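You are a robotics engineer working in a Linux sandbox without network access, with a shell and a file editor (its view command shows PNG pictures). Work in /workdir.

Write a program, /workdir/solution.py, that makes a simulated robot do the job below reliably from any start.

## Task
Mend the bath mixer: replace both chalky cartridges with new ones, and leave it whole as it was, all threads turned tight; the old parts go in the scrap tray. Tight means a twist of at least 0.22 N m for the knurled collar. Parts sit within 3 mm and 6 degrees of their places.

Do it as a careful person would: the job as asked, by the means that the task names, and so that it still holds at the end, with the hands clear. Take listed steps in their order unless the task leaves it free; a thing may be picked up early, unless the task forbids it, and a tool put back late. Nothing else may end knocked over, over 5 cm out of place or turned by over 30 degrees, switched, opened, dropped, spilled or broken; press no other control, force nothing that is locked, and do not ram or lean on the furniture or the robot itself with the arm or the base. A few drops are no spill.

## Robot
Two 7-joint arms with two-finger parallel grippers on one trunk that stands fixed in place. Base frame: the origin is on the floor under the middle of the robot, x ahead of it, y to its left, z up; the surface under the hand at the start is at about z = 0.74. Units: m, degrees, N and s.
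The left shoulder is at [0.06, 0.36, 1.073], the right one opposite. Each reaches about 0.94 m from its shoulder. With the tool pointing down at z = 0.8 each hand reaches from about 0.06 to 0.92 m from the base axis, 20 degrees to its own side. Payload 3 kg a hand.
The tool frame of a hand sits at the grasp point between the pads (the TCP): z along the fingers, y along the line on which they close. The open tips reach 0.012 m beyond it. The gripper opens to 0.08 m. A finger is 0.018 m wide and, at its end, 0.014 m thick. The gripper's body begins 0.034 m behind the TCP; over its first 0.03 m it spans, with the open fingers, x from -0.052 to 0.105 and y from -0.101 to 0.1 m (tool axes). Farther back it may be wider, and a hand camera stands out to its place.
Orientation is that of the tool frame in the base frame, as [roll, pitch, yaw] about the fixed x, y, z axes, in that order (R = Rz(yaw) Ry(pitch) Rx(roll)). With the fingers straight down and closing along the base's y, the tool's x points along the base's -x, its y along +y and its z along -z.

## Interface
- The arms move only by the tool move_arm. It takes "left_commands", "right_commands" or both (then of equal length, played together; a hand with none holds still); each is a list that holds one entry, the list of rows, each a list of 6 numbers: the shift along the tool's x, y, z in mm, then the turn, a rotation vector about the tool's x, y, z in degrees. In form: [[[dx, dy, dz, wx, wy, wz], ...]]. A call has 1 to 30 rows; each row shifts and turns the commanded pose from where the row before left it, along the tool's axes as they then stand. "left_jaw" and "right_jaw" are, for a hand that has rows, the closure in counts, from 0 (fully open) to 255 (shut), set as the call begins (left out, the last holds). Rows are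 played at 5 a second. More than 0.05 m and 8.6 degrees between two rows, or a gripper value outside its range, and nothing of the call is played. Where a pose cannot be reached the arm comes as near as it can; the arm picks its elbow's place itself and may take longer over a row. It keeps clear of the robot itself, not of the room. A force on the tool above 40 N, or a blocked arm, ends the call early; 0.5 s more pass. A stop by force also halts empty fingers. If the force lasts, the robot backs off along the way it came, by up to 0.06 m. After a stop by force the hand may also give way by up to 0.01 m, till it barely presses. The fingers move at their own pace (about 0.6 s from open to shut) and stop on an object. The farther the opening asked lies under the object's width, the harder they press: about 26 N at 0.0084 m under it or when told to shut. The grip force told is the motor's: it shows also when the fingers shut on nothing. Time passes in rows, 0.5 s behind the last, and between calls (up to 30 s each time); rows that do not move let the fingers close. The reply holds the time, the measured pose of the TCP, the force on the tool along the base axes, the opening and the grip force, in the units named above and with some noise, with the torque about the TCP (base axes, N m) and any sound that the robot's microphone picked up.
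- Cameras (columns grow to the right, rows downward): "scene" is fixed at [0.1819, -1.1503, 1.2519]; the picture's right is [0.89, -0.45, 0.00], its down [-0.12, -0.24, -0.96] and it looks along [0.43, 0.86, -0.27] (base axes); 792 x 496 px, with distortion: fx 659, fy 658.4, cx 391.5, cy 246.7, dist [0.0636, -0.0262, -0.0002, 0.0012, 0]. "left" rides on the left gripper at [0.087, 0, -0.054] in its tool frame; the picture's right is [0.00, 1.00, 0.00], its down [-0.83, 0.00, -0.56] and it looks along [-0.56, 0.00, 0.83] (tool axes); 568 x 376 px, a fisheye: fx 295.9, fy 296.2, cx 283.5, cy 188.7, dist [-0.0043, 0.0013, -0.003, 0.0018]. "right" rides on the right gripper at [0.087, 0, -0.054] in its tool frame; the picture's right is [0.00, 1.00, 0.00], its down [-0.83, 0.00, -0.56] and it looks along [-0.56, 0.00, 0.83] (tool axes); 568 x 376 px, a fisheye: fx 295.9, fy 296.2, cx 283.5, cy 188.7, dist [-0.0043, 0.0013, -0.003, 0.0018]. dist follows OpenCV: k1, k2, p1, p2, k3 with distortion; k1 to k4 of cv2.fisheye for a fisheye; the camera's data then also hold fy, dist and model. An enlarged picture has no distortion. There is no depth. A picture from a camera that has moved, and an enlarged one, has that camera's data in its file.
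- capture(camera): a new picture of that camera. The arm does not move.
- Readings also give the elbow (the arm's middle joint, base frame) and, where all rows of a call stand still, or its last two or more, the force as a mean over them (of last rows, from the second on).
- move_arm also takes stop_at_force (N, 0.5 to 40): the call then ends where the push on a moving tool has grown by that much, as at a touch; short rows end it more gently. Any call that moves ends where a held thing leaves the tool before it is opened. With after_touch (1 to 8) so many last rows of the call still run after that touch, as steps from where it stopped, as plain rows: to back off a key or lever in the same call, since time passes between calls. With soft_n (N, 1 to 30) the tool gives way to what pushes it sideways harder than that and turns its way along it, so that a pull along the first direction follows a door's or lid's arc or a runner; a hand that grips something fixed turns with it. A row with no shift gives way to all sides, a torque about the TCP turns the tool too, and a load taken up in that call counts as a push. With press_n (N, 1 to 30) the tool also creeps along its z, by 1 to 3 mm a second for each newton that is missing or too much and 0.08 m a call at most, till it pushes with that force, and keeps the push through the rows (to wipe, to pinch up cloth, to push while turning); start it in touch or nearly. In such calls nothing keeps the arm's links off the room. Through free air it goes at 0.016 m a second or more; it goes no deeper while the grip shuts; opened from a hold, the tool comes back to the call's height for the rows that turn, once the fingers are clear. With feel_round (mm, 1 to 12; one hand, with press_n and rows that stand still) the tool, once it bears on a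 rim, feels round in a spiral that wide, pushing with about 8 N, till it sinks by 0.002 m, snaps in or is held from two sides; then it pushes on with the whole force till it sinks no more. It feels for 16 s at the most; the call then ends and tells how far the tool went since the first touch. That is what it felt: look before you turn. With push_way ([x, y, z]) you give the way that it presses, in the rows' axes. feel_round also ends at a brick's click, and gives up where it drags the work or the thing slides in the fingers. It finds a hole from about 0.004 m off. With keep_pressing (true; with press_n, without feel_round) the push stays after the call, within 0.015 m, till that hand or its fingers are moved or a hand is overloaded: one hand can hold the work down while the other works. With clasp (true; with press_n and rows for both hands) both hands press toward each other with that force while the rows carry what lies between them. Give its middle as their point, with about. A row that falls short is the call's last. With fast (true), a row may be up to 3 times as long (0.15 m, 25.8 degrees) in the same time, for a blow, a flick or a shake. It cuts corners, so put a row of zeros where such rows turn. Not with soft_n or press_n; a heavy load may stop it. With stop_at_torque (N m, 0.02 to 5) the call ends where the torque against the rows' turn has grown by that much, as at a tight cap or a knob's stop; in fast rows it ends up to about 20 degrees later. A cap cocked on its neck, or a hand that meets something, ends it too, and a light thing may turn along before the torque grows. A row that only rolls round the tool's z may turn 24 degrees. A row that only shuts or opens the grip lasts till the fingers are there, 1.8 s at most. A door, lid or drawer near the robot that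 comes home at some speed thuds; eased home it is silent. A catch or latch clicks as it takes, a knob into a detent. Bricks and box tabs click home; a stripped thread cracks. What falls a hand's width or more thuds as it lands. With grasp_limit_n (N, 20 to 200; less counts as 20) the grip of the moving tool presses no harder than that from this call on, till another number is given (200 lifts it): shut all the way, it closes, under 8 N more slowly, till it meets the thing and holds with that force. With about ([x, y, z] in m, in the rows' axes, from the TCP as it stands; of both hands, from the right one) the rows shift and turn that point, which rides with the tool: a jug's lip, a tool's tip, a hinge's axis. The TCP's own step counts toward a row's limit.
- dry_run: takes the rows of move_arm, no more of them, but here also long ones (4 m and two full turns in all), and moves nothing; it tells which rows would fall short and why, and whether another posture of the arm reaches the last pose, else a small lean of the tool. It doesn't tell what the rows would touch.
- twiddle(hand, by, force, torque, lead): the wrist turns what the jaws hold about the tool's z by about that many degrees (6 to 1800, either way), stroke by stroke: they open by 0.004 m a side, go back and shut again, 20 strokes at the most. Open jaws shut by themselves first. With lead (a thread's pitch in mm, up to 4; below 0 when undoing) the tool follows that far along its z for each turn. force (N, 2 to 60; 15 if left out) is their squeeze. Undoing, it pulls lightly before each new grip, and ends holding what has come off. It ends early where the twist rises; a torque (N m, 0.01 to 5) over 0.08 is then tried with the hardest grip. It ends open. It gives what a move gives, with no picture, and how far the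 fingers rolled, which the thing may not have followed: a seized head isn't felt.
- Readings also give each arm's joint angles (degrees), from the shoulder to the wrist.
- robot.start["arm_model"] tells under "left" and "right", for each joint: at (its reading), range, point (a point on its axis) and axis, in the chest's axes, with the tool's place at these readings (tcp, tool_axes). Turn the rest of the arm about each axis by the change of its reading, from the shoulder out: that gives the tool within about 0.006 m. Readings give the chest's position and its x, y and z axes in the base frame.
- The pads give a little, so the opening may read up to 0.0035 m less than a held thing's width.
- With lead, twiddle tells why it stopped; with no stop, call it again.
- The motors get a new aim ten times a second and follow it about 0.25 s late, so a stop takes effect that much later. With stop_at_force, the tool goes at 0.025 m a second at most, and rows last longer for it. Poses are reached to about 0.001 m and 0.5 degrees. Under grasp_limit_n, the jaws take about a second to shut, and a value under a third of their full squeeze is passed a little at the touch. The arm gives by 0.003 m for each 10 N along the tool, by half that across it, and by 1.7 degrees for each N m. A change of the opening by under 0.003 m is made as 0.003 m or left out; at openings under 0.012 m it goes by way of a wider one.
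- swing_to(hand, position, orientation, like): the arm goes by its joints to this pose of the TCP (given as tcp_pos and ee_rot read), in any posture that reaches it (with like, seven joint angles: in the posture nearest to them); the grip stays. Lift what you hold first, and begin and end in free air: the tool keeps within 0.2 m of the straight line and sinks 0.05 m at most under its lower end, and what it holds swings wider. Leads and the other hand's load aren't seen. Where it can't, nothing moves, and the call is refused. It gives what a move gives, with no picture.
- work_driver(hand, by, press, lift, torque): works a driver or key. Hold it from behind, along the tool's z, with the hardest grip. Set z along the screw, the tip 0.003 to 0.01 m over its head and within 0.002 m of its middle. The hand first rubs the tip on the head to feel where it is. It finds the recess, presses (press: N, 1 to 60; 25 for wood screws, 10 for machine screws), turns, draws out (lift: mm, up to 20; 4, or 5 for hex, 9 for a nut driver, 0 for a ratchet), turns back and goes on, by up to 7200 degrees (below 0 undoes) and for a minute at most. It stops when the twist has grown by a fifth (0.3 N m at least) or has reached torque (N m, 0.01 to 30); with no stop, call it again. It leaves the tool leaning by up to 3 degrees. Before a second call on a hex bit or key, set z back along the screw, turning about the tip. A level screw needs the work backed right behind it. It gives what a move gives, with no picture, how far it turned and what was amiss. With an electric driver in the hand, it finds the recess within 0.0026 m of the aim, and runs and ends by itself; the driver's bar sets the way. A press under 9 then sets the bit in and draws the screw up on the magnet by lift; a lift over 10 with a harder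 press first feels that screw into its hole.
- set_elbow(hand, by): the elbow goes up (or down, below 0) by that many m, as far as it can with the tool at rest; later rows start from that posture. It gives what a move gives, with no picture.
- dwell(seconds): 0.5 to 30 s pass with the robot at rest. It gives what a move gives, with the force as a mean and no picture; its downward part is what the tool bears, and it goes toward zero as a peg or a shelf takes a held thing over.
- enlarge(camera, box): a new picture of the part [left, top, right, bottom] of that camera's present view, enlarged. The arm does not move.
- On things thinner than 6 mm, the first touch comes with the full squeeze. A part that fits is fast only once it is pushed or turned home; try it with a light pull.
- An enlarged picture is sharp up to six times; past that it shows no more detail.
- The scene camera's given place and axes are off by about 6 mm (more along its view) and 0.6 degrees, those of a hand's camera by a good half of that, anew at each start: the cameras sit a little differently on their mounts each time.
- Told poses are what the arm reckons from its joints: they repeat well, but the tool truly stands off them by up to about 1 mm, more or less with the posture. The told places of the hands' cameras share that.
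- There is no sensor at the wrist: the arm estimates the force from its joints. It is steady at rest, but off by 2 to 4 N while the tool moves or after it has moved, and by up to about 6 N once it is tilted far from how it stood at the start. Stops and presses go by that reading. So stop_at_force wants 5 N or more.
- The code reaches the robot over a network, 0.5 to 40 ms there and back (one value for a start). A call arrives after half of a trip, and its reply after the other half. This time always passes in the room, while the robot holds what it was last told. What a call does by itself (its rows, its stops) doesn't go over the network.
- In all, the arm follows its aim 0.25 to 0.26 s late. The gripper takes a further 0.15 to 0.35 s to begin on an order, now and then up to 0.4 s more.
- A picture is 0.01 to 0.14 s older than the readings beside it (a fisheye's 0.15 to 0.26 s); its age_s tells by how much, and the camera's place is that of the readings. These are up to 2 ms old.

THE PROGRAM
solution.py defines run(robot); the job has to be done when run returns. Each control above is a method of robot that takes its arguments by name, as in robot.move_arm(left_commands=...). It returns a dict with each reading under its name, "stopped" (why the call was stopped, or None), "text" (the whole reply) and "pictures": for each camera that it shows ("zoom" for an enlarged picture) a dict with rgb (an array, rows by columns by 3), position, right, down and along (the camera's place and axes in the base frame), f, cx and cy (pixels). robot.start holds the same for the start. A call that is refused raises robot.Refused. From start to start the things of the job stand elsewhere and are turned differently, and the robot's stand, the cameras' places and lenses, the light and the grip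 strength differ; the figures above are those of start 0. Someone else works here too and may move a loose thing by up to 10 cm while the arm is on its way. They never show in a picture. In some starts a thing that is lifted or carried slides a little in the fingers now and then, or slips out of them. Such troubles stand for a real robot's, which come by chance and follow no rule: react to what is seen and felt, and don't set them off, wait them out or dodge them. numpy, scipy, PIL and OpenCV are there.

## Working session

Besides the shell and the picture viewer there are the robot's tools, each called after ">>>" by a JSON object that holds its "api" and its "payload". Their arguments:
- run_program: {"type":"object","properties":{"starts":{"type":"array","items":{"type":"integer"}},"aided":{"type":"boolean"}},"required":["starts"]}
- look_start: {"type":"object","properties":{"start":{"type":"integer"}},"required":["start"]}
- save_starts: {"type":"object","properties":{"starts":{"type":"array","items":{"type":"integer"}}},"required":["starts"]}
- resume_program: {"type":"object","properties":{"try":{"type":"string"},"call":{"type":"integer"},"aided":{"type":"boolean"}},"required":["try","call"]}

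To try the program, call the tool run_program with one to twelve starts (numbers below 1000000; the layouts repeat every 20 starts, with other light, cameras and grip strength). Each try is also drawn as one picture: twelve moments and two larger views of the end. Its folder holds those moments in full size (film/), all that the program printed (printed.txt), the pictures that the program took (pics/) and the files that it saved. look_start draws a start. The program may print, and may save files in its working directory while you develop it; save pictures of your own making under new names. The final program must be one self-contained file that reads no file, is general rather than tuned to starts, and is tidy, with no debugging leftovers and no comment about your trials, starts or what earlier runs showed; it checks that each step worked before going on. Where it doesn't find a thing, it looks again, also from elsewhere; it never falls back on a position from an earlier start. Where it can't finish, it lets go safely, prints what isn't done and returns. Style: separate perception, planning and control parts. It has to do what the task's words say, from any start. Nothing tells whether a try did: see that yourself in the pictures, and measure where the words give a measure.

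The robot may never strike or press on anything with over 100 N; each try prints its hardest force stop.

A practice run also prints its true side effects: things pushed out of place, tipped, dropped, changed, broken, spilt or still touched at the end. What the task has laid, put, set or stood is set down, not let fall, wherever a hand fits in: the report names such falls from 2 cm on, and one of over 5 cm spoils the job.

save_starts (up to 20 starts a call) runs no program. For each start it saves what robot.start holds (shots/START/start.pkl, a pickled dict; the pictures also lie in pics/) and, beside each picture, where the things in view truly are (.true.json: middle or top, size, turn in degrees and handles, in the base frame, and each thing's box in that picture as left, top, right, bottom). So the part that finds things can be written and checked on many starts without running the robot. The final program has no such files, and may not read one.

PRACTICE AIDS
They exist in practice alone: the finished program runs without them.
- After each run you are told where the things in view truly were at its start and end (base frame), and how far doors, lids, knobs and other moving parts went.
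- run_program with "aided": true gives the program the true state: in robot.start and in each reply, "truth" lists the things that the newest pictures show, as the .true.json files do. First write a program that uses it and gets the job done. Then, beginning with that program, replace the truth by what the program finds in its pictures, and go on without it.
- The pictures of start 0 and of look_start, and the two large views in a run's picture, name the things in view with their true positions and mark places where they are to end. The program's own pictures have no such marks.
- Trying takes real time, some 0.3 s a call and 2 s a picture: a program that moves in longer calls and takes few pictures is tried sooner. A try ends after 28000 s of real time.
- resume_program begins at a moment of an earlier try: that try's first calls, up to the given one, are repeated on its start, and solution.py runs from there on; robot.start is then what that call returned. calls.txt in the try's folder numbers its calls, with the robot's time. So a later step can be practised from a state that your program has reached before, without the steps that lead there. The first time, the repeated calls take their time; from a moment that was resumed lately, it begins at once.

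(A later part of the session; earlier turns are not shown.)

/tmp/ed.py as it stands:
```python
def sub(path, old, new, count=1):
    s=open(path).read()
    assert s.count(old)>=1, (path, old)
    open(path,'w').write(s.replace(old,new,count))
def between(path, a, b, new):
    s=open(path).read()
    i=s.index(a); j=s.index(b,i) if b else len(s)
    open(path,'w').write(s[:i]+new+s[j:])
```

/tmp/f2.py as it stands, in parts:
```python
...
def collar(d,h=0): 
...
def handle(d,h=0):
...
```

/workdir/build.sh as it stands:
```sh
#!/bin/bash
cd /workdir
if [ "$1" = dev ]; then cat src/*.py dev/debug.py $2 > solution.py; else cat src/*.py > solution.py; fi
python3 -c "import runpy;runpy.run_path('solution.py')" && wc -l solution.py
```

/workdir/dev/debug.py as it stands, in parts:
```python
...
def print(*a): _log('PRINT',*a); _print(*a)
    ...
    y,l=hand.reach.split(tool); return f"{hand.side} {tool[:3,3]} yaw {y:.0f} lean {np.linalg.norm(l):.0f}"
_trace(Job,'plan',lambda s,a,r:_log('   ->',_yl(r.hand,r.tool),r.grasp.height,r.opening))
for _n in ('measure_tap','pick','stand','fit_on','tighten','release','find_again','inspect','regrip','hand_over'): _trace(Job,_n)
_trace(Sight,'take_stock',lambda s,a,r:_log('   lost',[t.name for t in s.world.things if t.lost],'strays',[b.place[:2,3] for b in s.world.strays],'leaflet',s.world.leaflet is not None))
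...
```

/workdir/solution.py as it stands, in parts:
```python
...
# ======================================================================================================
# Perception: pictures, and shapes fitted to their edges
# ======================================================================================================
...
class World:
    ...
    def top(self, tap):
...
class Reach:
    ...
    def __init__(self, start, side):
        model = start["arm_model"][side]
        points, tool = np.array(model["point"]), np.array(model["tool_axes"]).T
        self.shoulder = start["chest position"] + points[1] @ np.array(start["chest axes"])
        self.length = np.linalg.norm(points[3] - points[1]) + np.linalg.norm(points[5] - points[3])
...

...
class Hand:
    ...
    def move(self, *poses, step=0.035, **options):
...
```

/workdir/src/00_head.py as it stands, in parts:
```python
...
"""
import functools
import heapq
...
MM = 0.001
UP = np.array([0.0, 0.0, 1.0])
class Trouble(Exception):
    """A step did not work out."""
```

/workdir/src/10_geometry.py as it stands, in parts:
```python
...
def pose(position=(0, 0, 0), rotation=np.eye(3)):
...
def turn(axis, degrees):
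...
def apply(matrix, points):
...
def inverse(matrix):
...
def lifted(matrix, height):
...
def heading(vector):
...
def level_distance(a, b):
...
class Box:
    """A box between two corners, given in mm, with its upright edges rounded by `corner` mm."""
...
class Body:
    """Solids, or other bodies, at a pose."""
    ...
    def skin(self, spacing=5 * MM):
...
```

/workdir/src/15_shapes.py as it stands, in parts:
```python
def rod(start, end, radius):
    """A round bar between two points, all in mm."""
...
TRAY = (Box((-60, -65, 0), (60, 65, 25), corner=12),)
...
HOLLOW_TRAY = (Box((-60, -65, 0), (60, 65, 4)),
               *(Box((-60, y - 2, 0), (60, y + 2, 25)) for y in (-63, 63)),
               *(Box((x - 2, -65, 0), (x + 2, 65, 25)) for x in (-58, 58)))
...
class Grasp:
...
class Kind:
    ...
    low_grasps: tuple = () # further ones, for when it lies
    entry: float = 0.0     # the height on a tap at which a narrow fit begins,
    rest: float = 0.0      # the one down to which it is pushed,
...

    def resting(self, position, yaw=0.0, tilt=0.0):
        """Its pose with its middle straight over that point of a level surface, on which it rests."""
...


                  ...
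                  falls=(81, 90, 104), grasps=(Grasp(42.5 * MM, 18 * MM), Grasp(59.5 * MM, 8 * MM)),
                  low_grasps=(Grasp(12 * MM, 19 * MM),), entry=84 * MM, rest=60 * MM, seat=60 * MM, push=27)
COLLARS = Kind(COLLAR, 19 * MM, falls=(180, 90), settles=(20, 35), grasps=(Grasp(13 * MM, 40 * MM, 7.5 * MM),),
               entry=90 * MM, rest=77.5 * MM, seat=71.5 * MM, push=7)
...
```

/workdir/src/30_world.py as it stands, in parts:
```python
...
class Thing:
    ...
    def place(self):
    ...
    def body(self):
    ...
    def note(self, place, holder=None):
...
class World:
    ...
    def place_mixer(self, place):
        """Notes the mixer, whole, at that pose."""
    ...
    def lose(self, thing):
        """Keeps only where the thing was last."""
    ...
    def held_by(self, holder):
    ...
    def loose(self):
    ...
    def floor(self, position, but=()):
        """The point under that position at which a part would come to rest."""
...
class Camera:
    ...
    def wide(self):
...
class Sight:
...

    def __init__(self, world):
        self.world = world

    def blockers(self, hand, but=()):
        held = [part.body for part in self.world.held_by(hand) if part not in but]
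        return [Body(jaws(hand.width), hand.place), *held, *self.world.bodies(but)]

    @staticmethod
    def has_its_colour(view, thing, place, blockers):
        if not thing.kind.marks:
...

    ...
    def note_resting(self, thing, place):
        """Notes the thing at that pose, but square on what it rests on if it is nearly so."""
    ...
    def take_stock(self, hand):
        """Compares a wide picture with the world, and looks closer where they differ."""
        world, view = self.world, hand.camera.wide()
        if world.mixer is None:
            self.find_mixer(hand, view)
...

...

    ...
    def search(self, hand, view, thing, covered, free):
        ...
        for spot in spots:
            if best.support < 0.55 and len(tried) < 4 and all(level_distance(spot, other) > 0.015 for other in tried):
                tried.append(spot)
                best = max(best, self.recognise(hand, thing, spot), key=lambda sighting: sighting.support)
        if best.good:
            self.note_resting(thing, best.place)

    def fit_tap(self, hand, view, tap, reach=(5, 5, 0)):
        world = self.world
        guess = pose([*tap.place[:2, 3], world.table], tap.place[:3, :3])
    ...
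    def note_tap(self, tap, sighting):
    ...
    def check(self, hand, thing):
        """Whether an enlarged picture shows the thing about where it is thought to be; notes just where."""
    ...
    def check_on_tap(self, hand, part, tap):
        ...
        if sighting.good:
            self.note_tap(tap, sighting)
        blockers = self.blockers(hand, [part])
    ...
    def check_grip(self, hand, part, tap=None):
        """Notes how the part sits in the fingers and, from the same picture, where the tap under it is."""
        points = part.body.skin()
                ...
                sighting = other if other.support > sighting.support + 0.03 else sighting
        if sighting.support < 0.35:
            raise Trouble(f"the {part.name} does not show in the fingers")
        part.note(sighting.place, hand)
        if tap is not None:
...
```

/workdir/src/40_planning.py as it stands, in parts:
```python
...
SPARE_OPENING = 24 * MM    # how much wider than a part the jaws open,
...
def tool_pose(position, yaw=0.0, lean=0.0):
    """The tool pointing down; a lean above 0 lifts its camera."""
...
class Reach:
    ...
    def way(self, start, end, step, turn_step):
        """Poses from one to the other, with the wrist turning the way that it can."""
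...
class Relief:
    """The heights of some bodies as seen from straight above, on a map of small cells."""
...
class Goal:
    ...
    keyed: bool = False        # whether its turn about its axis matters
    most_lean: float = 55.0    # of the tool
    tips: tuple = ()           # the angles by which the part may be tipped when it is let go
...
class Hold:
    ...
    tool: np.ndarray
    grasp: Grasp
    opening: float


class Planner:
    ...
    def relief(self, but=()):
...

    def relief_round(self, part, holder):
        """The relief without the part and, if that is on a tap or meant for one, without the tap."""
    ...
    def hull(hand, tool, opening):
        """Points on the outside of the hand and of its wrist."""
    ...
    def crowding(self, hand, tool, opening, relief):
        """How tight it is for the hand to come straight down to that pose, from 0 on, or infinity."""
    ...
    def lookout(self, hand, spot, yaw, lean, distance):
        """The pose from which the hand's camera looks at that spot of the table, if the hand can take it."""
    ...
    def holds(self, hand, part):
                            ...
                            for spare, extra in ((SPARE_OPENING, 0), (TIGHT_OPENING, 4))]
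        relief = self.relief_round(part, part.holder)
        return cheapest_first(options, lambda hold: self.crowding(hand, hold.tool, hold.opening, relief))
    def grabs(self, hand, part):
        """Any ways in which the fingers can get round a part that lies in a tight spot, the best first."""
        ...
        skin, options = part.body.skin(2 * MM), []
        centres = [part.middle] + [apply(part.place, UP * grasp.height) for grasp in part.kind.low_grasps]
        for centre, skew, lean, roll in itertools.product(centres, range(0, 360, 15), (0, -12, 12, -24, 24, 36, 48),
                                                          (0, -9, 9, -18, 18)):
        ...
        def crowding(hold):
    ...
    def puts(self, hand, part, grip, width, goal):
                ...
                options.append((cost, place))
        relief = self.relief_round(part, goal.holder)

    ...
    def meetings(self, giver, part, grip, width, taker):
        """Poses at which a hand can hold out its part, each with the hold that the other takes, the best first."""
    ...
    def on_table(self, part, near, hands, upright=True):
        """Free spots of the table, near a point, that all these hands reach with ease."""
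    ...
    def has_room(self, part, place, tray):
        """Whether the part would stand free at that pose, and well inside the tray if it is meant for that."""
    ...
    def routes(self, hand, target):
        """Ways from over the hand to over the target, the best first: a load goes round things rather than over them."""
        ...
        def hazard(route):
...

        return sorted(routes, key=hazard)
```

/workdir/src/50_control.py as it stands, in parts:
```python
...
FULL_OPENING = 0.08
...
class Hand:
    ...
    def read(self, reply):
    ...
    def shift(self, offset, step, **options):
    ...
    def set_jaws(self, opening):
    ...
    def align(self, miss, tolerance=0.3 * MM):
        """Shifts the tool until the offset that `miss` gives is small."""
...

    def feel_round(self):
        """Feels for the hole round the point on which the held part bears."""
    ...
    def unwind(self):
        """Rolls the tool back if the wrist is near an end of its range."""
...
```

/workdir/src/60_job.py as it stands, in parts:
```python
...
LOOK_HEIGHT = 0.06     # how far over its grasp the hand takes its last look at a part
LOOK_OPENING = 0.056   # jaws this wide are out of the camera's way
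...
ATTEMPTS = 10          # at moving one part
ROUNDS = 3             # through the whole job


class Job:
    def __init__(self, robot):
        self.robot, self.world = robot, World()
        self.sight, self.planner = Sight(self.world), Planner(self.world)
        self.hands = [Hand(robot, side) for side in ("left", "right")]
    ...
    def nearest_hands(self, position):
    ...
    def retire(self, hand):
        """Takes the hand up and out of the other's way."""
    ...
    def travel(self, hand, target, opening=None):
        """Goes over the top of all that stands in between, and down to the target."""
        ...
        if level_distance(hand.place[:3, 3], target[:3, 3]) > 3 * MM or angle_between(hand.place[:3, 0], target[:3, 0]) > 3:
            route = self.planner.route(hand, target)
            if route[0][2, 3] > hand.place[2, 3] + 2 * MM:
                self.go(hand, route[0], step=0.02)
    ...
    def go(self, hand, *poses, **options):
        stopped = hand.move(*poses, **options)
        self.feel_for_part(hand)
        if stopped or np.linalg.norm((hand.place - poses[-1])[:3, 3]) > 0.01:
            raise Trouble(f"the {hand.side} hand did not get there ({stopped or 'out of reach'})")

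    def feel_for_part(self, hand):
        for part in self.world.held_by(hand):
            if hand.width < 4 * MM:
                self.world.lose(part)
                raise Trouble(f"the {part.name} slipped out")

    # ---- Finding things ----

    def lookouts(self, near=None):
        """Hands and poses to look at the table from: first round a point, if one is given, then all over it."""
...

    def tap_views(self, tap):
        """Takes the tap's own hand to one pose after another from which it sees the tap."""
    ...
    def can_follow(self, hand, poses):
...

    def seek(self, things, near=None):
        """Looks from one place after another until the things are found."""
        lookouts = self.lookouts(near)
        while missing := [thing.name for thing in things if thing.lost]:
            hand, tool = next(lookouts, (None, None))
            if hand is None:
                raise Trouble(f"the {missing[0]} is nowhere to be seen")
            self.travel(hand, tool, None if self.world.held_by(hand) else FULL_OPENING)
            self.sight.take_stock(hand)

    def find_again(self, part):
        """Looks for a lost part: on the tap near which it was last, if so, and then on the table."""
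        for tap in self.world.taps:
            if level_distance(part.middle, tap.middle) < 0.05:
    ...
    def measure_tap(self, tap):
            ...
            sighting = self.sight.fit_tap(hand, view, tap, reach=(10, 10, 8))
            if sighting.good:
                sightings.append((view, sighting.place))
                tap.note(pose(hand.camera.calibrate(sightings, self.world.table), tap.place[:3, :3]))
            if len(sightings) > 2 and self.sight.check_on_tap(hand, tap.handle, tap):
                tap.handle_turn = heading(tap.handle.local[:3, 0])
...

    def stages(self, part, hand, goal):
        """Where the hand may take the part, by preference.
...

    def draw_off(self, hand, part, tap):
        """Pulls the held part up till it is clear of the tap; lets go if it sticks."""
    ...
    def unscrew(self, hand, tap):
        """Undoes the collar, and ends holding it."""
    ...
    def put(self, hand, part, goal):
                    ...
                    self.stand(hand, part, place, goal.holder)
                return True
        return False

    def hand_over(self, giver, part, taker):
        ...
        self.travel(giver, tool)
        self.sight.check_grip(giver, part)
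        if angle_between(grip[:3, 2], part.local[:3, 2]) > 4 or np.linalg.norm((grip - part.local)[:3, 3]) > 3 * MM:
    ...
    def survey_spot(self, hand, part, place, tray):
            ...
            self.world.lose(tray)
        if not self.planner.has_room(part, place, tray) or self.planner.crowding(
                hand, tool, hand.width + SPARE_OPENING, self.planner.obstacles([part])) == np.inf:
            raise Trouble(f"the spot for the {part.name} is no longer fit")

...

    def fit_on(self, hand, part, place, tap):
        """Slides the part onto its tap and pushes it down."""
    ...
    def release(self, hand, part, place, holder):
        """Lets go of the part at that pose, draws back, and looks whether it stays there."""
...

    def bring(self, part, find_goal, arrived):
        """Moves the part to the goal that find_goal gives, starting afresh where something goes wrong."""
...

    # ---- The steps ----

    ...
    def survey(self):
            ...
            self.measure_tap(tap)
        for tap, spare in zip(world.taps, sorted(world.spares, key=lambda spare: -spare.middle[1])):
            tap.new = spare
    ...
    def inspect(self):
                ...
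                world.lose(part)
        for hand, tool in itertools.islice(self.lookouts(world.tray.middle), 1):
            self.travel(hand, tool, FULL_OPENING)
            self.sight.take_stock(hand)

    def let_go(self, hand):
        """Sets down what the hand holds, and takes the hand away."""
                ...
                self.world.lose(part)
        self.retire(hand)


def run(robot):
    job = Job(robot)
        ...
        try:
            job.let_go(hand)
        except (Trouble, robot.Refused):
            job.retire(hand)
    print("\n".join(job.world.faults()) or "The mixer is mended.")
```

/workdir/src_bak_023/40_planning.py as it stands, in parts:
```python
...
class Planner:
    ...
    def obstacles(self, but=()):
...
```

```bash
cd /workdir && cat > /tmp/p5.py <<'EOF'
import sys; sys.path.insert(0,'/tmp')
from ed import *
P='src/40_planning.py'; J='src/60_job.py'; W='src/30_world.py'; S='src/15_shapes.py'
sub(P,'''        return sorted(routes, key=hazard)
''','''        hazards = [hazard(route) for route in routes]
        return [routes[index] for index in np.argsort(hazards)[:4] if hazards[index] < 0.9 * hazards[0]] + routes[:1]
''')
sub(P,'''    grasp: Grasp
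    opening: float
''','''    grasp: Grasp    # None if the fingers just take it as it comes
    opening: float
''')
sub(P,"most_lean: float = 55.0 ","most_lean: float = 56.0 ")
sub(J,'''            route = self.planner.route(hand, target)
''','''            *detours, straight = self.planner.routes(hand, target)
            route = next((way for way in detours if hand.can_follow(way[::len(way) // 8 + 1])), straight)
''')
between(J,'    def lookouts(self','    def tap_views(','''    def look_at(self, spot, yaw, distances):
        """Takes stock with a camera aimed at that spot of the table, if a hand can get there."""
        for distance, hand, lean in itertools.product(distances, self.nearest_hands(spot), (20, 0, -15)):
            tool = self.planner.lookout(hand, spot, yaw, lean * (distance < 0.45 or lean < 0), distance)
            if tool is not None and self.can_follow(hand, [tool]):
                self.travel(hand, tool, None if self.world.held_by(hand) else FULL_OPENING)
                return self.sight.take_stock(hand)

''')
between(J,'    def seek(self','    def find_again(','''    def seek(self, things, near=None):
        """Looks round a point, if one is given, and then all over the table, and closer at what seems likely."""
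        views, followed = [(near, yaw, [0.34]) for yaw in (0, 70, -70) if near is not None] + list(OVERVIEW), []
        while missing := [thing for thing in things if thing.lost]:
            if not views:
                raise Trouble(f"the {missing[0].name} is nowhere to be seen")
            self.look_at(*views.pop(0))
            for spot in (self.sight.hunches[thing] for thing in missing if thing in self.sight.hunches):
                if all(level_distance(spot, other) > 0.02 for other in followed):
                    followed.append(spot)
                    views[:0] = [(spot, yaw, [0.19, 0.25]) for yaw in (0, 80, -80)]

''')
sub(J,'''ROUNDS = 3             # through the whole job
''','''ROUNDS = 3             # through the whole job

# The views that cover the table: the spot looked at, the tool's yaw and the camera's distances.
OVERVIEW = ([(spot, 0, [0.48]) for spot in ((0.74, 0.12), (0.74, -0.12), (0.8, 0.34), (0.8, -0.34))]
            + [(spot, 0, [0.42]) for spot in ((0.48, 0.2), (0.48, -0.2), (0.8, 0.1), (0.8, -0.1))]
            + [((0.8, 0.0), yaw, [0.42]) for yaw in (80, -80)])
''')
sub(J,'''        for distance, hand, lean in itertools.product(distances, self.nearest_hands(spot), (20, 0, -15)):
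            tool = self.planner.lookout(hand, spot, yaw, lean * (distance < 0.45 or lean < 0), distance)
''','''        leans = (20, 0, -15) if distances[0] < 0.45 else (0, -15)
        for distance, hand, lean in itertools.product(distances, self.nearest_hands(spot), leans):
            tool = self.planner.lookout(hand, spot, yaw, lean, distance)
''')
between(J,'    def stages(self','    def draw_off(','''    def free_spots(self, part, hands, upright):
        """A goal on the open table in front of the robot, from which all these hands can take the part."""
        near = np.mean([hand.reach.shoulder for hand in hands], axis=0) * [0, 0.6, 0] + [0.48, 0, 0]
        return self.planner.on_table(part, near, hands, upright)

    def stages(self, part, hand, goal):
        """Where the hand may take the part, by preference.

        That is to its goal; upright to the table, where the hand nearest to the goal can take it afresh;
        or to the other hand, which can turn it over.
        """
        last = self.nearest_hands(goal.places[0][:3, 3])[0]
        return goal, self.free_spots(part, [hand, last], upright=True), self.other(hand)

    def leads_on(self, hold, part, stage):
        """Whether the hand can take the part with that hold, and get it to that stage."""
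        hand, take, grip = hold.hand, hold.tool, inverse(hold.tool) @ part.place
        width = hold.grasp.width if hold.grasp else hold.opening
        if stage in self.hands:
            puts = (tool for tool, _ in self.planner.meetings(hand, part, grip, width, stage))
        else:
            puts = (place @ inverse(grip) for place in self.planner.puts(hand, part, grip, width, stage))
        return any(self.can_follow(hand, [lifted(take, 0.15), take, lifted(take, 0.1), lifted(put, 0.06), put])
                   for put in itertools.islice(puts, 2))

    def plan(self, part, goal):
        """The hold that gets the part to the best stage; failing that, any that gets it out into the open."""
        hands = self.nearest_hands(part.middle)
        holds = [list(itertools.islice(self.planner.holds(hand, part), 16)) for hand in hands]
        for stages in zip(*(self.stages(part, hand, goal) for hand in hands)):
            for stage, own in zip(stages, holds):
                for hold in own:
                    if self.leads_on(hold, part, stage):
                        return hold
        for hand in hands:
            stage = self.free_spots(part, [hand], upright=False)
            for hold in itertools.islice(self.planner.grabs(hand, part), 16):
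                if self.leads_on(hold, part, stage):
                    return hold
        self.world.lose(part)
        raise Trouble(f"no hand finds a way to move the {part.name}")

    def approach(self, hold, part):
        """Brings the open hand over the part and looks whether all is as it was thought to be."""
        hand, before, world, planner = hold.hand, part.place, self.world, self.planner
        if part.holder not in world.taps:
            self.travel(hand, lifted(hold.tool, max(LOOK_HEIGHT, world.table + 0.21 - hold.tool[2, 3])), FULL_OPENING)
            self.sight.take_stock(hand)
            if part.lost or level_distance(part.place[:3, 3], before[:3, 3]) > 0.01:
                raise Trouble(f"the {part.name} has moved")
            for other in world.loose():
                if other is not part and not other.lost and other.body.distance(part.middle) < 0.06:
                    self.sight.check(hand, other)
        opening = max(hold.opening, LOOK_OPENING)
        rise = planner.relief_round(part, part.holder).rise(planner.hull(hand, hold.tool, opening), 2)
        self.travel(hand, lifted(hold.tool, max(LOOK_HEIGHT, rise)), opening)
        if not self.sight.check(hand, part):
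            world.lose(part)
            raise Trouble(f"the {part.name} has gone")
        hold.tool = planner.follow(hold.tool, part, before)
        if planner.is_blocked(hold, part):
            raise Trouble(f"something is in the way of the {part.name}")
        self.go(hand, lifted(hold.tool, hand.place[2, 3] - hold.tool[2, 3]), opening=hold.opening)

    def close_on(self, hold, part):
        hand = hold.hand
        self.go(hand, hold.tool, step=0.005, stop_at_force=9)
        hand.align(lambda: hold.tool[:3, 3] - hand.place[:3, 3], 0.7 * MM)
        hand.set_jaws(0.0)
        if hand.width < 4 * MM or hold.grasp and not -4 < (hand.width - hold.grasp.width) / MM < (10 if part.lying else 3):
            hand.set_jaws(hold.opening)
            raise Trouble(f"the fingers missed the {part.name}")

    def pick(self, hold, part):
        """Takes the part off the table or off its tap."""
        hand, tap = hold.hand, part.holder
        self.planner.failed.append(hold.tool)
        self.approach(hold, part)
        self.close_on(hold, part)
        self.planner.failed.clear()
        if tap in self.world.taps:
            if part.kind is COLLARS and hold.grasp and part.local[2, 3] < COLLARS.rest + 3 * MM:
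                self.unscrew(hand, tap)
            part.note(part.place, hand)
            self.draw_off(hand, part, tap)
            hand.unwind()
        else:
            part.note(part.place, hand)
            self.go(hand, lifted(hand.place, 0.02), step=0.005)

''')
sub(P,'''    @staticmethod
    def follow(''','''    def is_blocked(self, hold, part):
        """Whether a known thing stands where the hand is to go."""
        bodies = self.world.bodies(self.with_tap(part, part.holder))
        return Relief(bodies).rise(self.hull(hold.hand, hold.tool, hold.opening), 0) > 0

    @staticmethod
    def follow(''')
between(P,'    def relief_round(','    @staticmethod\n    def hull','''    def with_tap(self, part, holder):
        """The part and, if it is on a tap or meant for one, the tap and all that is on it."""
        return [part, holder, *self.world.held_by(holder)] if holder in self.world.taps else [part]

''')
import re
for f in (P,J):
    s=open(f).read()
    s=s.replace("self.relief_round(part, part.holder)","self.relief(self.with_tap(part, part.holder))").replace("self.relief_round(part, goal.holder)","self.relief(self.with_tap(part, goal.holder))")
    s=s.replace("planner.relief_round(part, part.holder)","planner.relief(planner.with_tap(part, part.holder))")
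    s=s.replace("self.sight.check_grip(","self.confirm_grip(")
    open(f,'w').write(s)
sub(J,'''    # ---- Finding things ----
''','''    def confirm_grip(self, hand, part, tap=None):
        self.feel_for_part(hand)
        if not self.sight.check_grip(hand, part, tap):
            raise Trouble(f"the {part.name} does not show in the fingers")

    # ---- Finding things ----
''')
sub(J,'''            self.feel_for_part(hand)
            self.confirm_grip(hand, part)
            offset''','''            self.confirm_grip(hand, part)
            offset''')
sub(J,'''        if not self.planner.has_room(part, place, tray) or self.planner.crowding(
                hand, tool, hand.width + SPARE_OPENING, self.planner.obstacles([part])) == np.inf:
''','''        crowding = self.planner.crowding(hand, tool, hand.width + SPARE_OPENING, self.planner.relief())
        if crowding == np.inf or not self.planner.has_room(part, place, tray):
''')
sub(J,'''    def fit_on(self''','''    def lay_down(self, hand, part):
        """Sets the part down by feel on the open table, if possible the way up that it was taken."""
        goal = self.free_spots(part, [hand], upright=False)
        places = itertools.islice(self.planner.puts(hand, part, part.local, hand.width, goal), 8)
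        tool = next((tool for tool in (place @ inverse(part.local) for place in places)
                     if self.can_follow(hand, [lifted(hand.place, 0.03), lifted(tool, 0.06), tool])),
                    tool_pose(goal.places[0][:3, 3] + UP * 0.02))
        self.travel(hand, lifted(tool, 0.04))
        hand.touch_down(0.05)
        self.release(hand, part, part.place, None)

    def fit_on(self''')
between(J,'    def bring(self','    # ---- The steps','''    def advance(self, part, goal):
        """Takes the part, unless a hand has it, and gets it as far toward the goal as that hand can."""
        square = True
        if part.holder not in self.hands:
            hold = self.plan(part, goal)
            self.pick(hold, part)
            square = hold.grasp is not None
        hand = part.holder
        self.feel_for_part(hand)
        stages = self.stages(part, hand, goal) if square and self.sight.check_grip(hand, part) else ()
        if not any((self.hand_over if stage in self.hands else self.put)(hand, part, stage) for stage in stages):
            self.lay_down(hand, part)

    def bring(self, part, find_goal, arrived):
        """Moves the part to the goal that find_goal gives, starting afresh where something goes wrong."""
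        for _ in range(ATTEMPTS):
            if part.lost:
                self.find_again(part)
            if arrived():
                return
            self.seek([self.world.tray], self.world.tray.middle)
            try:
                self.advance(part, find_goal())
            except Trouble as trouble:
                print(f"Trying again, as {trouble}.")
        if part.lost or not arrived():
            raise Trouble(f"the {part.name} did not get to its place")

''')
sub(J,'''        for tap, spare in zip(''','''        hot, cold = (tap.place[:3, 3] for tap in world.taps)
        world.mixer = pose([*(hot + cold)[:2] / 2, world.table], turn("z", heading(hot - cold) - 90))
        for tap, spare in zip(''')
sub(J,'''        for hand, tool in itertools.islice(self.lookouts(world.tray.middle), 1):
            self.travel(hand, tool, FULL_OPENING)
            self.sight.take_stock(hand)
''','''        self.look_at(world.tray.middle, 0, [0.34])
''')
between(J,'''        for part in self.world.held_by(hand):
            spots =''','''        self.retire(hand)


def run''','''        for part in self.world.held_by(hand):
            with contextlib.suppress(Trouble, self.robot.Refused):
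                self.lay_down(hand, part)
        for part in self.world.held_by(hand):
            hand.touch_down(hand.place[2, 3] - self.world.table)
            hand.set_jaws(FULL_OPENING)
            self.world.lose(part)
''')
sub(J,'''        try:
            job.let_go(hand)
        except (Trouble, robot.Refused):
            job.retire(hand)
''','''        job.let_go(hand)
''')
sub('src/00_head.py','import functools','import contextlib\nimport functools')
sub('src/50_control.py','''    def feel_round(self):''','''    def touch_down(self, depth):
        """Goes down slowly until the tool meets something, and takes its weight off that."""
        if self.shift(-UP * depth, 1.8 * MM, stop_at_force=6):
            self.shift(UP * MM, MM)

    def feel_round(self):''')
sub(W,'''        if sighting.support < 0.35:
            raise Trouble(f"the {part.name} does not show in the fingers")
''','''        if sighting.support < 0.35:
            return False
''')
sub(W,'''            if sighting.good:
                self.note_tap(tap, sighting)
''','''            if sighting.good:
                self.note_tap(tap, sighting)
        return True
''') if False else None
s=open(W).read(); assert s.rstrip().endswith("self.note_tap(tap, sighting)"); open(W,'w').write(s.rstrip()+"\n        return True\n")
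sub(W,'''"""Notes how the part sits in the fingers and, from the same picture, where the tap under it is."""''','''"""Whether the part shows in the fingers; notes how it sits there, and where the tap under it is."""''')
sub(W,'''        self.world = world

    def blockers''','''        self.world = world
        self.hunches = {}    # for lost things, where the last look showed something like them

    def blockers''')
sub(W,'''        world, view = self.world, hand.camera.wide()
''','''        world, view, self.hunches = self.world, hand.camera.wide(), {}
''')
sub(W,'''len(tried) < 4 and all''','''len(tried) < (4 if thing.lost else 2) and all''')
sub(W,'''        if best.good:
            self.note_resting(thing, best.place)
''','''        if best.good:
            self.note_resting(thing, best.place)
        elif thing.lost and best.support > 0.27:
            self.hunches[thing] = apply(best.place, UP * kind.height / 2)
''')
sub('dev/debug.py',"r.grasp.height,r.opening","r.grasp and r.grasp.height,round(r.opening,3)")
sub('dev/debug.py',"'hand_over')","'hand_over','lay_down')")
EOF
python3 /tmp/p5.py && ./build.sh dev && cat > dev/fallen.py <<'EOF'
# offline: random resting poses round the mixer, rolled against something half of the time; does the planner find a hold?
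import sys,time; sys.path.insert(0,'/workdir/dev')
from devlib import *
np.set_printoptions(precision=3,suppress=True)
class R: pass
r=R(); r.start=pickle.load(open('/workdir/shots/8/start.pkl','rb'))
rng=np.random.default_rng(int(sys.argv[1])); N=int(sys.argv[2]); res=[]
for i in range(N):
    job=Job(r); w=job.world; job.can_follow=lambda h,p: True
    mx=rng.choice([0.68,0.68,0.73,0.78]); my=rng.choice([-0.03,0.02,0.07,0.12]); w.place_mixer(pose([mx,my,0.74]))
    w.leaflet=pose([mx+rng.uniform(0.12,0.2),my+rng.uniform(-0.08,0.08),0.74],turn('z',rng.uniform(-12,12)))
    w.tray.note(pose([rng.uniform(0.55,0.73),my-0.28,0.74],turn('z',rng.uniform(0,90)))); w.block.note(pose([mx+0.01,my+0.27,0.74],turn('z',90)))
    tap=w.taps[rng.integers(2)]; k=rng.choice(3,p=[0.5,0.3,0.2]); part=[tap.old,tap.collar,tap.handle][k]
    for t in w.taps:
        if k<2: t.handle.lost=True
        if k<1: t.collar.lost=True
    if k==2: tap.handle.lost=True
    part.lost=True
    tilt=rng.choice([[81,104,81,104],[0,180,0,180,90],[0,180,59,155]][k]); yaw=rng.uniform(0,360)
    bodies=w.bodies([part]); bodies=[Body(HOLLOW_TRAY,b.place) if b.solids is TRAY else b for b in bodies]
    def at(p): return part.kind.resting(w.floor(p),yaw,tilt)
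    def free(pl): 
        sk=Body(part.kind.solids,lifted(pl,0.001)).skin(); return min(b.distance(sk).min() for b in bodies)>0
    while True:
        a=rng.uniform(0,2*np.pi); p=tap.middle+rng.uniform(0.04,0.16)*np.array([np.cos(a),np.sin(a),0])
        if free(at(p)) and apply(inverse(w.leaflet),p)[0]<0: break
    if rng.random()<0.5:
        d=turn('z',yaw+rng.choice([90,-90]))[:,0]*0.002; f=w.floor(p)[2]
        for _ in range(50):
            if not free(at(p+d)): break
            p=p+d
    part.note(at(p)); t=time.time(); out='none'
    hs=job.nearest_hands(p)
    if any(next(job.planner.holds(h,part),None) for h in hs): out='hold'
    elif any(next(job.planner.grabs(h,part),None) for h in hs): out='grab'
    res.append((k,out)); 
    if out=='none': print(['cart','collar','handle'][k],tilt,'rel',(part.middle-w.mixer[:3,3])*1000//1,'yaw',int(yaw%180),'mx',mx,'leaf',int(apply(inverse(w.leaflet),p)[0]*1000),f'{time.time()-t:.0f}s')
import collections; print(sorted(collections.Counter(res).items()))
EOF
(timeout 550 python3 dev/fallen.py 1 70 > /tmp/f1.txt 2>&1 &) ; timeout 550 python3 dev/fallen.py 2 70; sleep 5; cat /tmp/f1.txt
```

```text
2084 solution.py
cart 81 rel [-38.  40.  34.] yaw 65 mx 0.68 leaf -189 4s
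cart 104 rel [-34.  38.  31.] yaw 165 mx 0.68 leaf -199 4s
cart 81 rel [159. 106.  14.] yaw 88 mx 0.68 leaf -11 1s
cart 81 rel [ 63. -49.  14.] yaw 108 mx 0.68 leaf -116 3s
collar 90 rel [85. 27. 20.] yaw 149 mx 0.68 leaf -45 2s
cart 104 rel [93. 25. 11.] yaw 99 mx 0.73 leaf -47 1s
cart 104 rel [119. -58.  11.] yaw 93 mx 0.78 leaf -19 1s
collar 0 rel [146. -61.   9.] yaw 56 mx 0.73 leaf -24 0s
collar 180 rel [-50. -56.  29.] yaw 135 mx 0.78 leaf -198 2s
collar 180 rel [-71. -52.   9.] yaw 67 mx 0.68 leaf -207 2s
cart 81 rel [-67. -44.  14.] yaw 99 mx 0.78 leaf -183 3s
collar 0 rel [84. 70.  9.] yaw 129 mx 0.73 leaf -56 1s
handle 155 rel [49.  3. 38.] yaw 132 mx 0.78 leaf -129 1s
[((0, 'grab'), 4), ((0, 'hold'), 25), ((0, 'none'), 7), ((1, 'grab'), 2), ((1, 'hold'), 11), ((1, 'none'), 5), ((2, 'grab'), 7), ((2, 'hold'), 8), ((2, 'none'), 1)]
```

```bash
cd /workdir && sleep 45; cat /tmp/f1.txt; python3 - <<'EOF'
import json,glob
for s in range(20):
    d={}
    for f in glob.glob(f'/workdir/shots/{s}/pics/*.true.json'):
        for t in json.load(open(f))['things']: d.setdefault(t['name'],t)
    h=d['hot tap handle']['centre']; l=d.get('leaflet')
    print(s,h[:2],l and (l['centre'],l['yaw'],round(l['centre'][0]-0.0675-h[0],3)))
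EOF
```

```text
cart 81 rel [154. -94.  14.] yaw 90 mx 0.78 leaf -27 1s
collar 180 rel [-71.  30.   9.] yaw 40 mx 0.68 leaf -191 2s
handle 180 rel [-79.  35.  16.] yaw 15 mx 0.73 leaf -256 2s
handle 180 rel [113. -94.  16.] yaw 44 mx 0.78 leaf -52 0s
cart 104 rel [ 65. -17.  11.] yaw 94 mx 0.78 leaf -112 1s
handle 155 rel [ 75. -19.  18.] yaw 106 mx 0.68 leaf -51 2s
cart 104 rel [ 92. -95.  11.] yaw 27 mx 0.78 leaf -28 1s
collar 90 rel [ 35. -45.  40.] yaw 30 mx 0.73 leaf -118 2s
cart 81 rel [132. 119.  14.] yaw 135 mx 0.78 leaf -22 1s
collar 180 rel [-50. -51.  29.] yaw 73 mx 0.68 leaf -222 2s
cart 81 rel [-85.  40.  14.] yaw 13 mx 0.73 leaf -231 4s
handle 180 rel [166. -50.  16.] yaw 45 mx 0.78 leaf -24 0s
cart 104 rel [168.  -6.  11.] yaw 105 mx 0.73 leaf -20 1s
cart 81 rel [ 41. -53.  34.] yaw 77 mx 0.73 leaf -137 2s
cart 81 rel [-85.  -5.  14.] yaw 138 mx 0.78 leaf -215 3s
handle 155 rel [126.  59.  18.] yaw 47 mx 0.78 leaf -32 0s
cart 104 rel [25.  1. 31.] yaw 68 mx 0.68 leaf -112 3s
handle 155 rel [-94. -27.  18.] yaw 72 mx 0.68 leaf -234 3s
cart 104 rel [-67. -45.  11.] yaw 82 mx 0.68 leaf -232 5s
collar 0 rel [103. -26.   9.] yaw 29 mx 0.78 leaf -42 0s
collar 180 rel [-72. -55.   9.] yaw 97 mx 0.73 leaf -223 2s
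cart 81 rel [  83. -129.   14.] yaw 156 mx 0.78 leaf -103 1s
collar 180 rel [91. 26.  9.] yaw 14 mx 0.78 leaf -109 0s
cart 104 rel [ 162. -102.   11.] yaw 53 mx 0.78 leaf -20 0s
cart 104 rel [111. -85.  11.] yaw 164 mx 0.73 leaf -18 1s
[((0, 'grab'), 2), ((0, 'hold'), 24), ((0, 'none'), 13), ((1, 'grab'), 1), ((1, 'hold'), 13), ((1, 'none'), 6), ((2, 'grab'), 1), ((2, 'hold'), 4), ((2, 'none'), 6)]
0 [0.73, 0.045] None
1 [0.68, 0.145] ([0.914, 0.065, 0.873], -102.0, 0.166)
2 [0.78, 0.095] None
3 [0.68, 0.045] None
4 [0.73, 0.145] ([0.955, 0.17, 0.873], -94.0, 0.157)
5 [0.73, 0.045] None
6 [0.68, 0.095] None
7 [0.68, 0.195] None
8 [0.68, 0.095] ([0.874, -0.058, 0.873], -90.0, 0.126)
9 [0.68, 0.095] None
10 [0.68, 0.045] None
11 [0.68, 0.095] None
12 [0.68, 0.095] ([0.938, -0.036, 0.873], -90.0, 0.19)
13 [0.68, 0.095] None
14 [0.68, 0.195] None
15 [0.68, 0.045] None
16 [0.68, -0.005] None
17 [0.68, 0.095] None
18 [0.68, 0.045] ([0.88, -0.143, 0.873], -89.0, 0.132)
19 [0.68, 0.195] None
```

```bash
cd /workdir && grep -n "release\|plan \|pick " runs/023_start14/log.txt | head -14; sed -n '150,153p' runs/023_start14/calls.txt | cut -c1-200; grep "mount" runs/023_start14/log.txt | tail -6 | cut -c1-130
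```

```text
73:[77 t105] plan ['cold handle']
75:[78 t105] pick ['cold handle']
118:[124 t199] plan ['hot handle']
120:[127 t210] pick ['hot handle']
130:[146 t238] release ['left', 'hot handle']
132:[150 t242] plan ['hot collar']
134:[151 t242] pick ['hot collar']
166:[203 t429] release ['left', 'hot collar']
168:[207 t435] plan ['cold collar']
170:[208 t435] pick ['cold collar']
193:[257 t617] release ['left', 'cold collar']
195:[261 t623] plan ['old cold cartridge']
197:[262 t623] pick ['old cold cartridge']
208:[283 t652] release ['left', 'old cold cartridge', 'scrap tray']
150 242.5 s enlarge
151 243.6 s dry_run
152 245.3 s move_arm
153 248.0 s move_arm
[52 t69]    mount [ 0.7911 -0.194  -5.1659] [0.0945 0.0983 0.0584] tap [0.681  0.0455 0.7399] res [[0.0, -0.1, -0.0], [0.0, 0.1, -
[56 t74]    mount [ 0.7263  0.3814 -4.8174] [0.199  0.177  0.1042] tap [0.6811 0.0459 0.74  ] res [[0.2, -0.2, -0.2], [0.0, 0.1, -
[61 t82]    mount [ 0.8217  0.6005 -4.6115] [0.2379 0.2124 0.1185] tap [0.6812 0.0462 0.74  ] res [[0.3, -0.2, -0.3], [-0.1, 0.1, 
[66 t90]    mount [ 0.7508  0.5968 -4.6103] [0.2438 0.2295 0.1267] tap [0.6812 0.0461 0.74  ] res [[0.3, -0.2, -0.3], [-0.1, 0.1, 
[71 t96]    mount [ 0.7102  0.7033 -4.652 ] [0.2467 0.2457 0.1214] tap [0.6812 0.0461 0.7401] res [[0.3, -0.2, -0.3], [-0.1, 0.1, 
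[76 t105]    mount [ 0.7608  0.7122 -4.6287] [0.2538 0.2424 0.1234] tap [0.6812 0.0461 0.7401] res [[0.4, -0.1, -0.3], [-0.1, 0.1,
```

```bash
cd /workdir && cat > exp/probe.py <<'EOF'

import pickle
def run(robot):
    class R:
        def __getattr__(s,n): return getattr(robot,n)
    r=R(); st=pickle.loads(PK); st.update({k:v for k,v in robot.start.items() if k!='pictures'}); r.start=st
    h=Hand(r,'left'); top=np.array([0.68,0.195,0.864]); out=[]
    h.move(lifted(h.place,0.12),opening=0.08)
    for yaw,pts in ((-90,[(0,0),(0,70),(0,85),(0,95),(0,100),(0,104),(0,108),(-12,70),(-18,70),(-24,70),(-30,70),(-36,70),(18,70),(24,70),(30,70),(36,70),(-20,95),(-28,95),
                          (-20,0),(-27,0),(-33,0),(-40,0),(-47,0),(-53,0),(-59,0),(-45,12),(-45,20),(-45,28),(-45,36)]),
                    (88,[(20,0),(27,0),(34,0),(45,0),(60,0),(72,0),(80,0),(90,0),(100,0),(107,0),(113,0),(120,0),(90,15),(90,22),(90,30),(90,45),(55,15),(55,28)])):
        for x,y in pts:
            t=tool_pose(top,yaw)@pose((-x*MM,-y*MM,0))
            h.move(lifted(h.place,top[2]-0.005-h.place[2,3]+0.03*(x==20 or not out)),lifted(t,-0.005+0.03*(x==20 or not out)),lifted(t,-0.02))
            s=h.move(lifted(t,-0.086),step=0.0012,stop_at_force=5)
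            z=h.place[2,3]
            out.append(f"({x},{y}):{(top[2]-z)*1000:.1f}{'' if s else '!'}")
    print(' '.join(out))
EOF
python3 - <<'EOF'
import pickle
s=pickle.load(open('/workdir/shots/14/start.pkl','rb'))
import numpy as np
pics={k:{kk:(np.zeros((4,4,3),np.uint8) if kk=='rgb' else vv) for kk,vv in v.items()} for k,v in s['pictures'].items()}
open('/workdir/tmp/pk.py','w').write('\nPK='+repr(pickle.dumps({'arm_model':s['arm_model'],'pictures':pics,'chest position':s['chest position'],'chest axes':s['chest axes'],**{k:v for k,v in s.items() if k.startswith('left_')}}))+'\n')
EOF
cat src/*.py tmp/pk.py exp/probe.py > solution.py; python3 -c "import runpy;runpy.run_path('solution.py')"
```

```text
(no output)
```

>>> {"api": "resume_program", "payload": {"try": "023_start14", "call": 149}}

```text
start 14: the program ran to its end; ended at 597 s after 114 calls; force stops 17, the hardest at 65 N; side effects: none; picture: runs/024_start14/film.png
truly, at the start (base frame, m): brass cartridge middle [0.784, 0.162, 0.772], turned 120.0 degrees; hot tap handle middle [0.68, 0.195, 0.863], turned -90.0 degrees; brass cartridge middle [0.569, 0.37, 0.772], turned 14.0 degrees; cold tap handle middle [0.68, 0.045, 0.863], turned -90.0 degrees; knurled collar middle [0.68, 0.195, 0.821], turned -90.0 degrees; knurled collar middle [0.68, 0.045, 0.821], turned -90.0 degrees; chalky cartridge middle [0.68, 0.195, 0.832], turned -90.0 degrees; chalky cartridge middle [0.68, 0.045, 0.832], turned -90.0 degrees; scrap tray top [0.624, -0.167, 0.744], turned -113.0 degrees; scrap tray middle [0.624, -0.167, 0.752], turned -113.0 degrees
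truly, at the end (base frame, m): brass cartridge middle [0.784, 0.162, 0.772], turned 120.0 degrees; hot tap handle middle [0.48, 0.28, 0.757], turned -135.0 degrees; brass cartridge middle [0.569, 0.37, 0.772], turned 14.0 degrees; cold tap handle middle [0.498, 0.08, 0.758], turned -167.0 degrees; knurled collar middle [0.68, 0.195, 0.821], turned -89.0 degrees; knurled collar middle [0.68, 0.045, 0.821], turned -90.0 degrees; chalky cartridge middle [0.68, 0.195, 0.832], turned -90.0 degrees; chalky cartridge middle [0.68, 0.045, 0.832], turned -90.0 degrees; scrap tray top [0.624, -0.167, 0.744], turned -113.0 degrees; spares block middle [0.69, 0.39, 0.749], turned -90.0 degrees; leaflet middle [0.954, 0.177, 0.873], turned -96.0 degrees; scrap tray middle [0.624, -0.167, 0.752], turned -113.0 degrees
(0,0):34.0 (0,70):6.1 (0,85):6.0 (0,95):6.6 (0,100):6.6 (0,104):3.6 (0,108):3.6 (-12,70):4.9 (-18,70):5.1 (-24,70):2.0 (-30,70):0.9 (-36,70):0.5 (18,70):2.9 (24,70):1.4 (30,70):1.9 (36,70):3.0 (-20,95):1.8 (-28,95):2.6 (-20,0):36.2 (-27,0):56.2 (-33,0):45.1 (-40,0):44.9 (-47,0):45.0 (-53,0):45.2 (-59,0):63.0 (-45,12):45.2 (-45,20):63.0 (-45,28):77.5 (-45,36):86.7! (20,0):35.2 (27,0):59.2 (34,0):67.2 (45,0):81.5 (60,0):75.1 (72,0):70.6 (80,0):58.4 (90,0):51.8 (100,0):51.4 (107,0):60.6 (113,0):69.2 (120,0):87.1! (90,15):53.9 (90,22):82.8 (90,30):85.2 (90,45):86.6! (55,15):86.9! (55,28):85.7!
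```

```bash
cd /workdir && cat > exp/probe.py <<'EOF'

import pickle
def run(robot):
    class R:
        def __getattr__(s,n): return getattr(robot,n)
    r=R(); st=pickle.loads(PK); st.update({k:v for k,v in robot.start.items() if k!='pictures'}); r.start=st
    h=Hand(r,'left'); top=np.array([0.68,0.195,0.864]); out=[]
    h.move(lifted(h.place,0.12),opening=0.0)
    for yaw,pts in ((-90,[(0,60),(0,75),(0,90),(0,97),(0,102),(0,106),(0,112),(0,118),(0,124),(-14,70),(-20,70),(-24,70),(-29,70),(-35,70),(-42,70),(20,70),(24,70),(29,70),(35,70),(42,70),(-14,95),(-20,95),(-26,95),(-34,95),(20,95),(26,95),(34,95)]),):
        for x,y in pts:
            t=tool_pose(top,yaw)@pose((-x*MM,-y*MM,0))
            h.move(lifted(h.place,top[2]+0.02-h.place[2,3]),lifted(t,0.02),lifted(t,-0.025))
            s=h.move(lifted(t,-0.095),step=0.0012,stop_at_force=5)
            z=h.place[2,3]
            out.append(f"({x},{y}):{(top[2]-z)*1000:.1f}{'' if s else '!'}")
    print(' '.join(out))
EOF
cat src/*.py tmp/pk.py exp/probe.py > solution.py; python3 -c "import runpy;runpy.run_path('solution.py')"
```

```text
(no output)
```

>>> {"api": "resume_program", "payload": {"try": "023_start14", "call": 149}}

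```text
start 14: the program ran to its end; ended at 465 s after 66 calls; force stops 0; side effects: mixer collar hot is still touched; picture: runs/025_start14/film.png
truly, at the start (base frame, m): brass cartridge middle [0.784, 0.162, 0.772], turned 120.0 degrees; hot tap handle middle [0.68, 0.195, 0.863], turned -90.0 degrees; brass cartridge middle [0.569, 0.37, 0.772], turned 14.0 degrees; cold tap handle middle [0.68, 0.045, 0.863], turned -90.0 degrees; knurled collar middle [0.68, 0.195, 0.821], turned -90.0 degrees; knurled collar middle [0.68, 0.045, 0.821], turned -90.0 degrees; chalky cartridge middle [0.68, 0.195, 0.832], turned -90.0 degrees; chalky cartridge middle [0.68, 0.045, 0.832], turned -90.0 degrees; scrap tray top [0.624, -0.167, 0.744], turned -113.0 degrees; scrap tray middle [0.624, -0.167, 0.752], turned -113.0 degrees
truly, at the end (base frame, m): brass cartridge middle [0.784, 0.162, 0.772], turned 120.0 degrees; hot tap handle middle [0.48, 0.28, 0.757], turned -135.0 degrees; brass cartridge middle [0.569, 0.37, 0.772], turned 14.0 degrees; cold tap handle middle [0.498, 0.08, 0.758], turned -167.0 degrees; knurled collar middle [0.68, 0.195, 0.821], turned -90.0 degrees; knurled collar middle [0.68, 0.045, 0.821], turned -90.0 degrees; chalky cartridge middle [0.68, 0.195, 0.832], turned -90.0 degrees; chalky cartridge middle [0.68, 0.045, 0.832], turned -90.0 degrees; scrap tray top [0.624, -0.167, 0.744], turned -113.0 degrees; spares block middle [0.69, 0.39, 0.749], turned -90.0 degrees; scrap tray middle [0.624, -0.167, 0.752], turned -113.0 degrees; leaflet middle [0.954, 0.177, 0.873], turned -96.0 degrees
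(0,60):34.1 (0,75):34.0 (0,90):34.1 (0,97):34.8 (0,102):41.7 (0,106):40.0 (0,112):68.2 (0,118):75.6 (0,124):95.7! (-14,70):33.8 (-20,70):35.5 (-24,70):52.7 (-29,70):33.2 (-35,70):68.5 (-42,70):95.6! (20,70):38.2 (24,70):55.6 (29,70):66.9 (35,70):70.7 (42,70):91.4 (-14,95):36.0 (-20,95):39.0 (-26,95):57.3 (-34,95):68.9 (20,95):42.7 (26,95):64.9 (34,95):69.6
```

```bash
cd /workdir && cat > /tmp/p6.py <<'EOF'
import sys; sys.path.insert(0,'/tmp')
from ed import *
P='src/40_planning.py'; J='src/60_job.py'; W='src/30_world.py'; S='src/15_shapes.py'
between(S,'PALM = ','JOINT = ','''PALM = (Box((-21, -102, -58), (21, 102, -34)),)
WRIST = (Box((-26, -103, -72), (26, 103, -56)), Box((-33, -103, -135), (33, 103, -70)),
         Box((-53, -15, -78), (-20, 15, -45)), Box((77, -14, -85), (105, 14, -51)),
         rod((25, 0, -100), (88, 0, -68), 8), rod((0, 0, -100), (0, 0, -320), 55))
''')
sub(P,'''        centres = [part.middle] + [apply(part.place, UP * grasp.height) for grasp in part.kind.low_grasps]
''','''        heights = [part.kind.height / 2, *(height for height in part.kind.ends if part.lying)]
        centres = [apply(part.place, UP * height) for height in heights]
''')
sub(P,"(0, -12, 12, -24, 24, 36, 48)","(0, -12, 12, -24, 24, -34, 36, 48)")
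sub(S,'''    entry: float = 0.0 ''','''    ends: tuple = ()       # the heights near its ends at which the fingers still get a hold of it
    entry: float = 0.0 ''')
sub(S,'''low_grasps=(Grasp(12 * MM, 19 * MM),), entry''','''low_grasps=(Grasp(12 * MM, 19 * MM),), ends=(2 * MM, 60 * MM),
                  entry''')
EOF
python3 /tmp/p6.py && ./build.sh dev && (timeout 570 python3 dev/fallen.py 1 70 > /tmp/f1.txt 2>&1 &) ; timeout 570 python3 dev/fallen.py 2 70; sleep 25; cat /tmp/f1.txt
```

```text
2088 solution.py
cart 81 rel [-38.  40.  34.] yaw 65 mx 0.68 leaf -189 8s
cart 104 rel [119. -58.  11.] yaw 93 mx 0.78 leaf -19 1s
collar 0 rel [146. -61.   9.] yaw 56 mx 0.73 leaf -24 0s
collar 180 rel [-50. -56.  29.] yaw 135 mx 0.78 leaf -198 2s
collar 180 rel [-71. -52.   9.] yaw 67 mx 0.68 leaf -207 3s
cart 81 rel [-67. -44.  14.] yaw 99 mx 0.78 leaf -183 7s
handle 155 rel [49.  3. 38.] yaw 132 mx 0.78 leaf -129 1s
[((0, 'grab'), 7), ((0, 'hold'), 26), ((0, 'none'), 3), ((1, 'grab'), 3), ((1, 'hold'), 12), ((1, 'none'), 3), ((2, 'grab'), 6), ((2, 'hold'), 9), ((2, 'none'), 1)]
cart 81 rel [154. -94.  14.] yaw 90 mx 0.78 leaf -27 1s
collar 180 rel [-71.  30.   9.] yaw 40 mx 0.68 leaf -191 3s
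handle 180 rel [-79.  35.  16.] yaw 15 mx 0.73 leaf -256 3s
handle 180 rel [113. -94.  16.] yaw 44 mx 0.78 leaf -52 0s
cart 104 rel [ 65. -17.  11.] yaw 94 mx 0.78 leaf -112 2s
cart 104 rel [ 92. -95.  11.] yaw 27 mx 0.78 leaf -28 1s
collar 90 rel [ 35. -45.  40.] yaw 30 mx 0.73 leaf -118 2s
collar 180 rel [-50. -51.  29.] yaw 73 mx 0.68 leaf -222 3s
handle 180 rel [166. -50.  16.] yaw 45 mx 0.78 leaf -24 0s
cart 104 rel [168.  -6.  11.] yaw 105 mx 0.73 leaf -20 1s
cart 81 rel [-85.  -5.  14.] yaw 138 mx 0.78 leaf -215 8s
handle 155 rel [126.  59.  18.] yaw 47 mx 0.78 leaf -32 0s
handle 155 rel [-94. -27.  18.] yaw 72 mx 0.68 leaf -234 4s
cart 104 rel [-67. -45.  11.] yaw 82 mx 0.68 leaf -232 8s
collar 0 rel [103. -26.   9.] yaw 29 mx 0.78 leaf -42 0s
collar 180 rel [-72. -55.   9.] yaw 97 mx 0.73 leaf -223 3s
cart 81 rel [  83. -129.   14.] yaw 156 mx 0.78 leaf -103 1s
collar 180 rel [91. 26.  9.] yaw 14 mx 0.78 leaf -109 1s
cart 104 rel [ 162. -102.   11.] yaw 53 mx 0.78 leaf -20 1s
cart 104 rel [111. -85.  11.] yaw 164 mx 0.73 leaf -18 2s
[((0, 'grab'), 6), ((0, 'hold'), 24), ((0, 'none'), 9), ((1, 'grab'), 1), ((1, 'hold'), 13), ((1, 'none'), 6), ((2, 'grab'), 2), ((2, 'hold'), 4), ((2, 'none'), 5)]
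```

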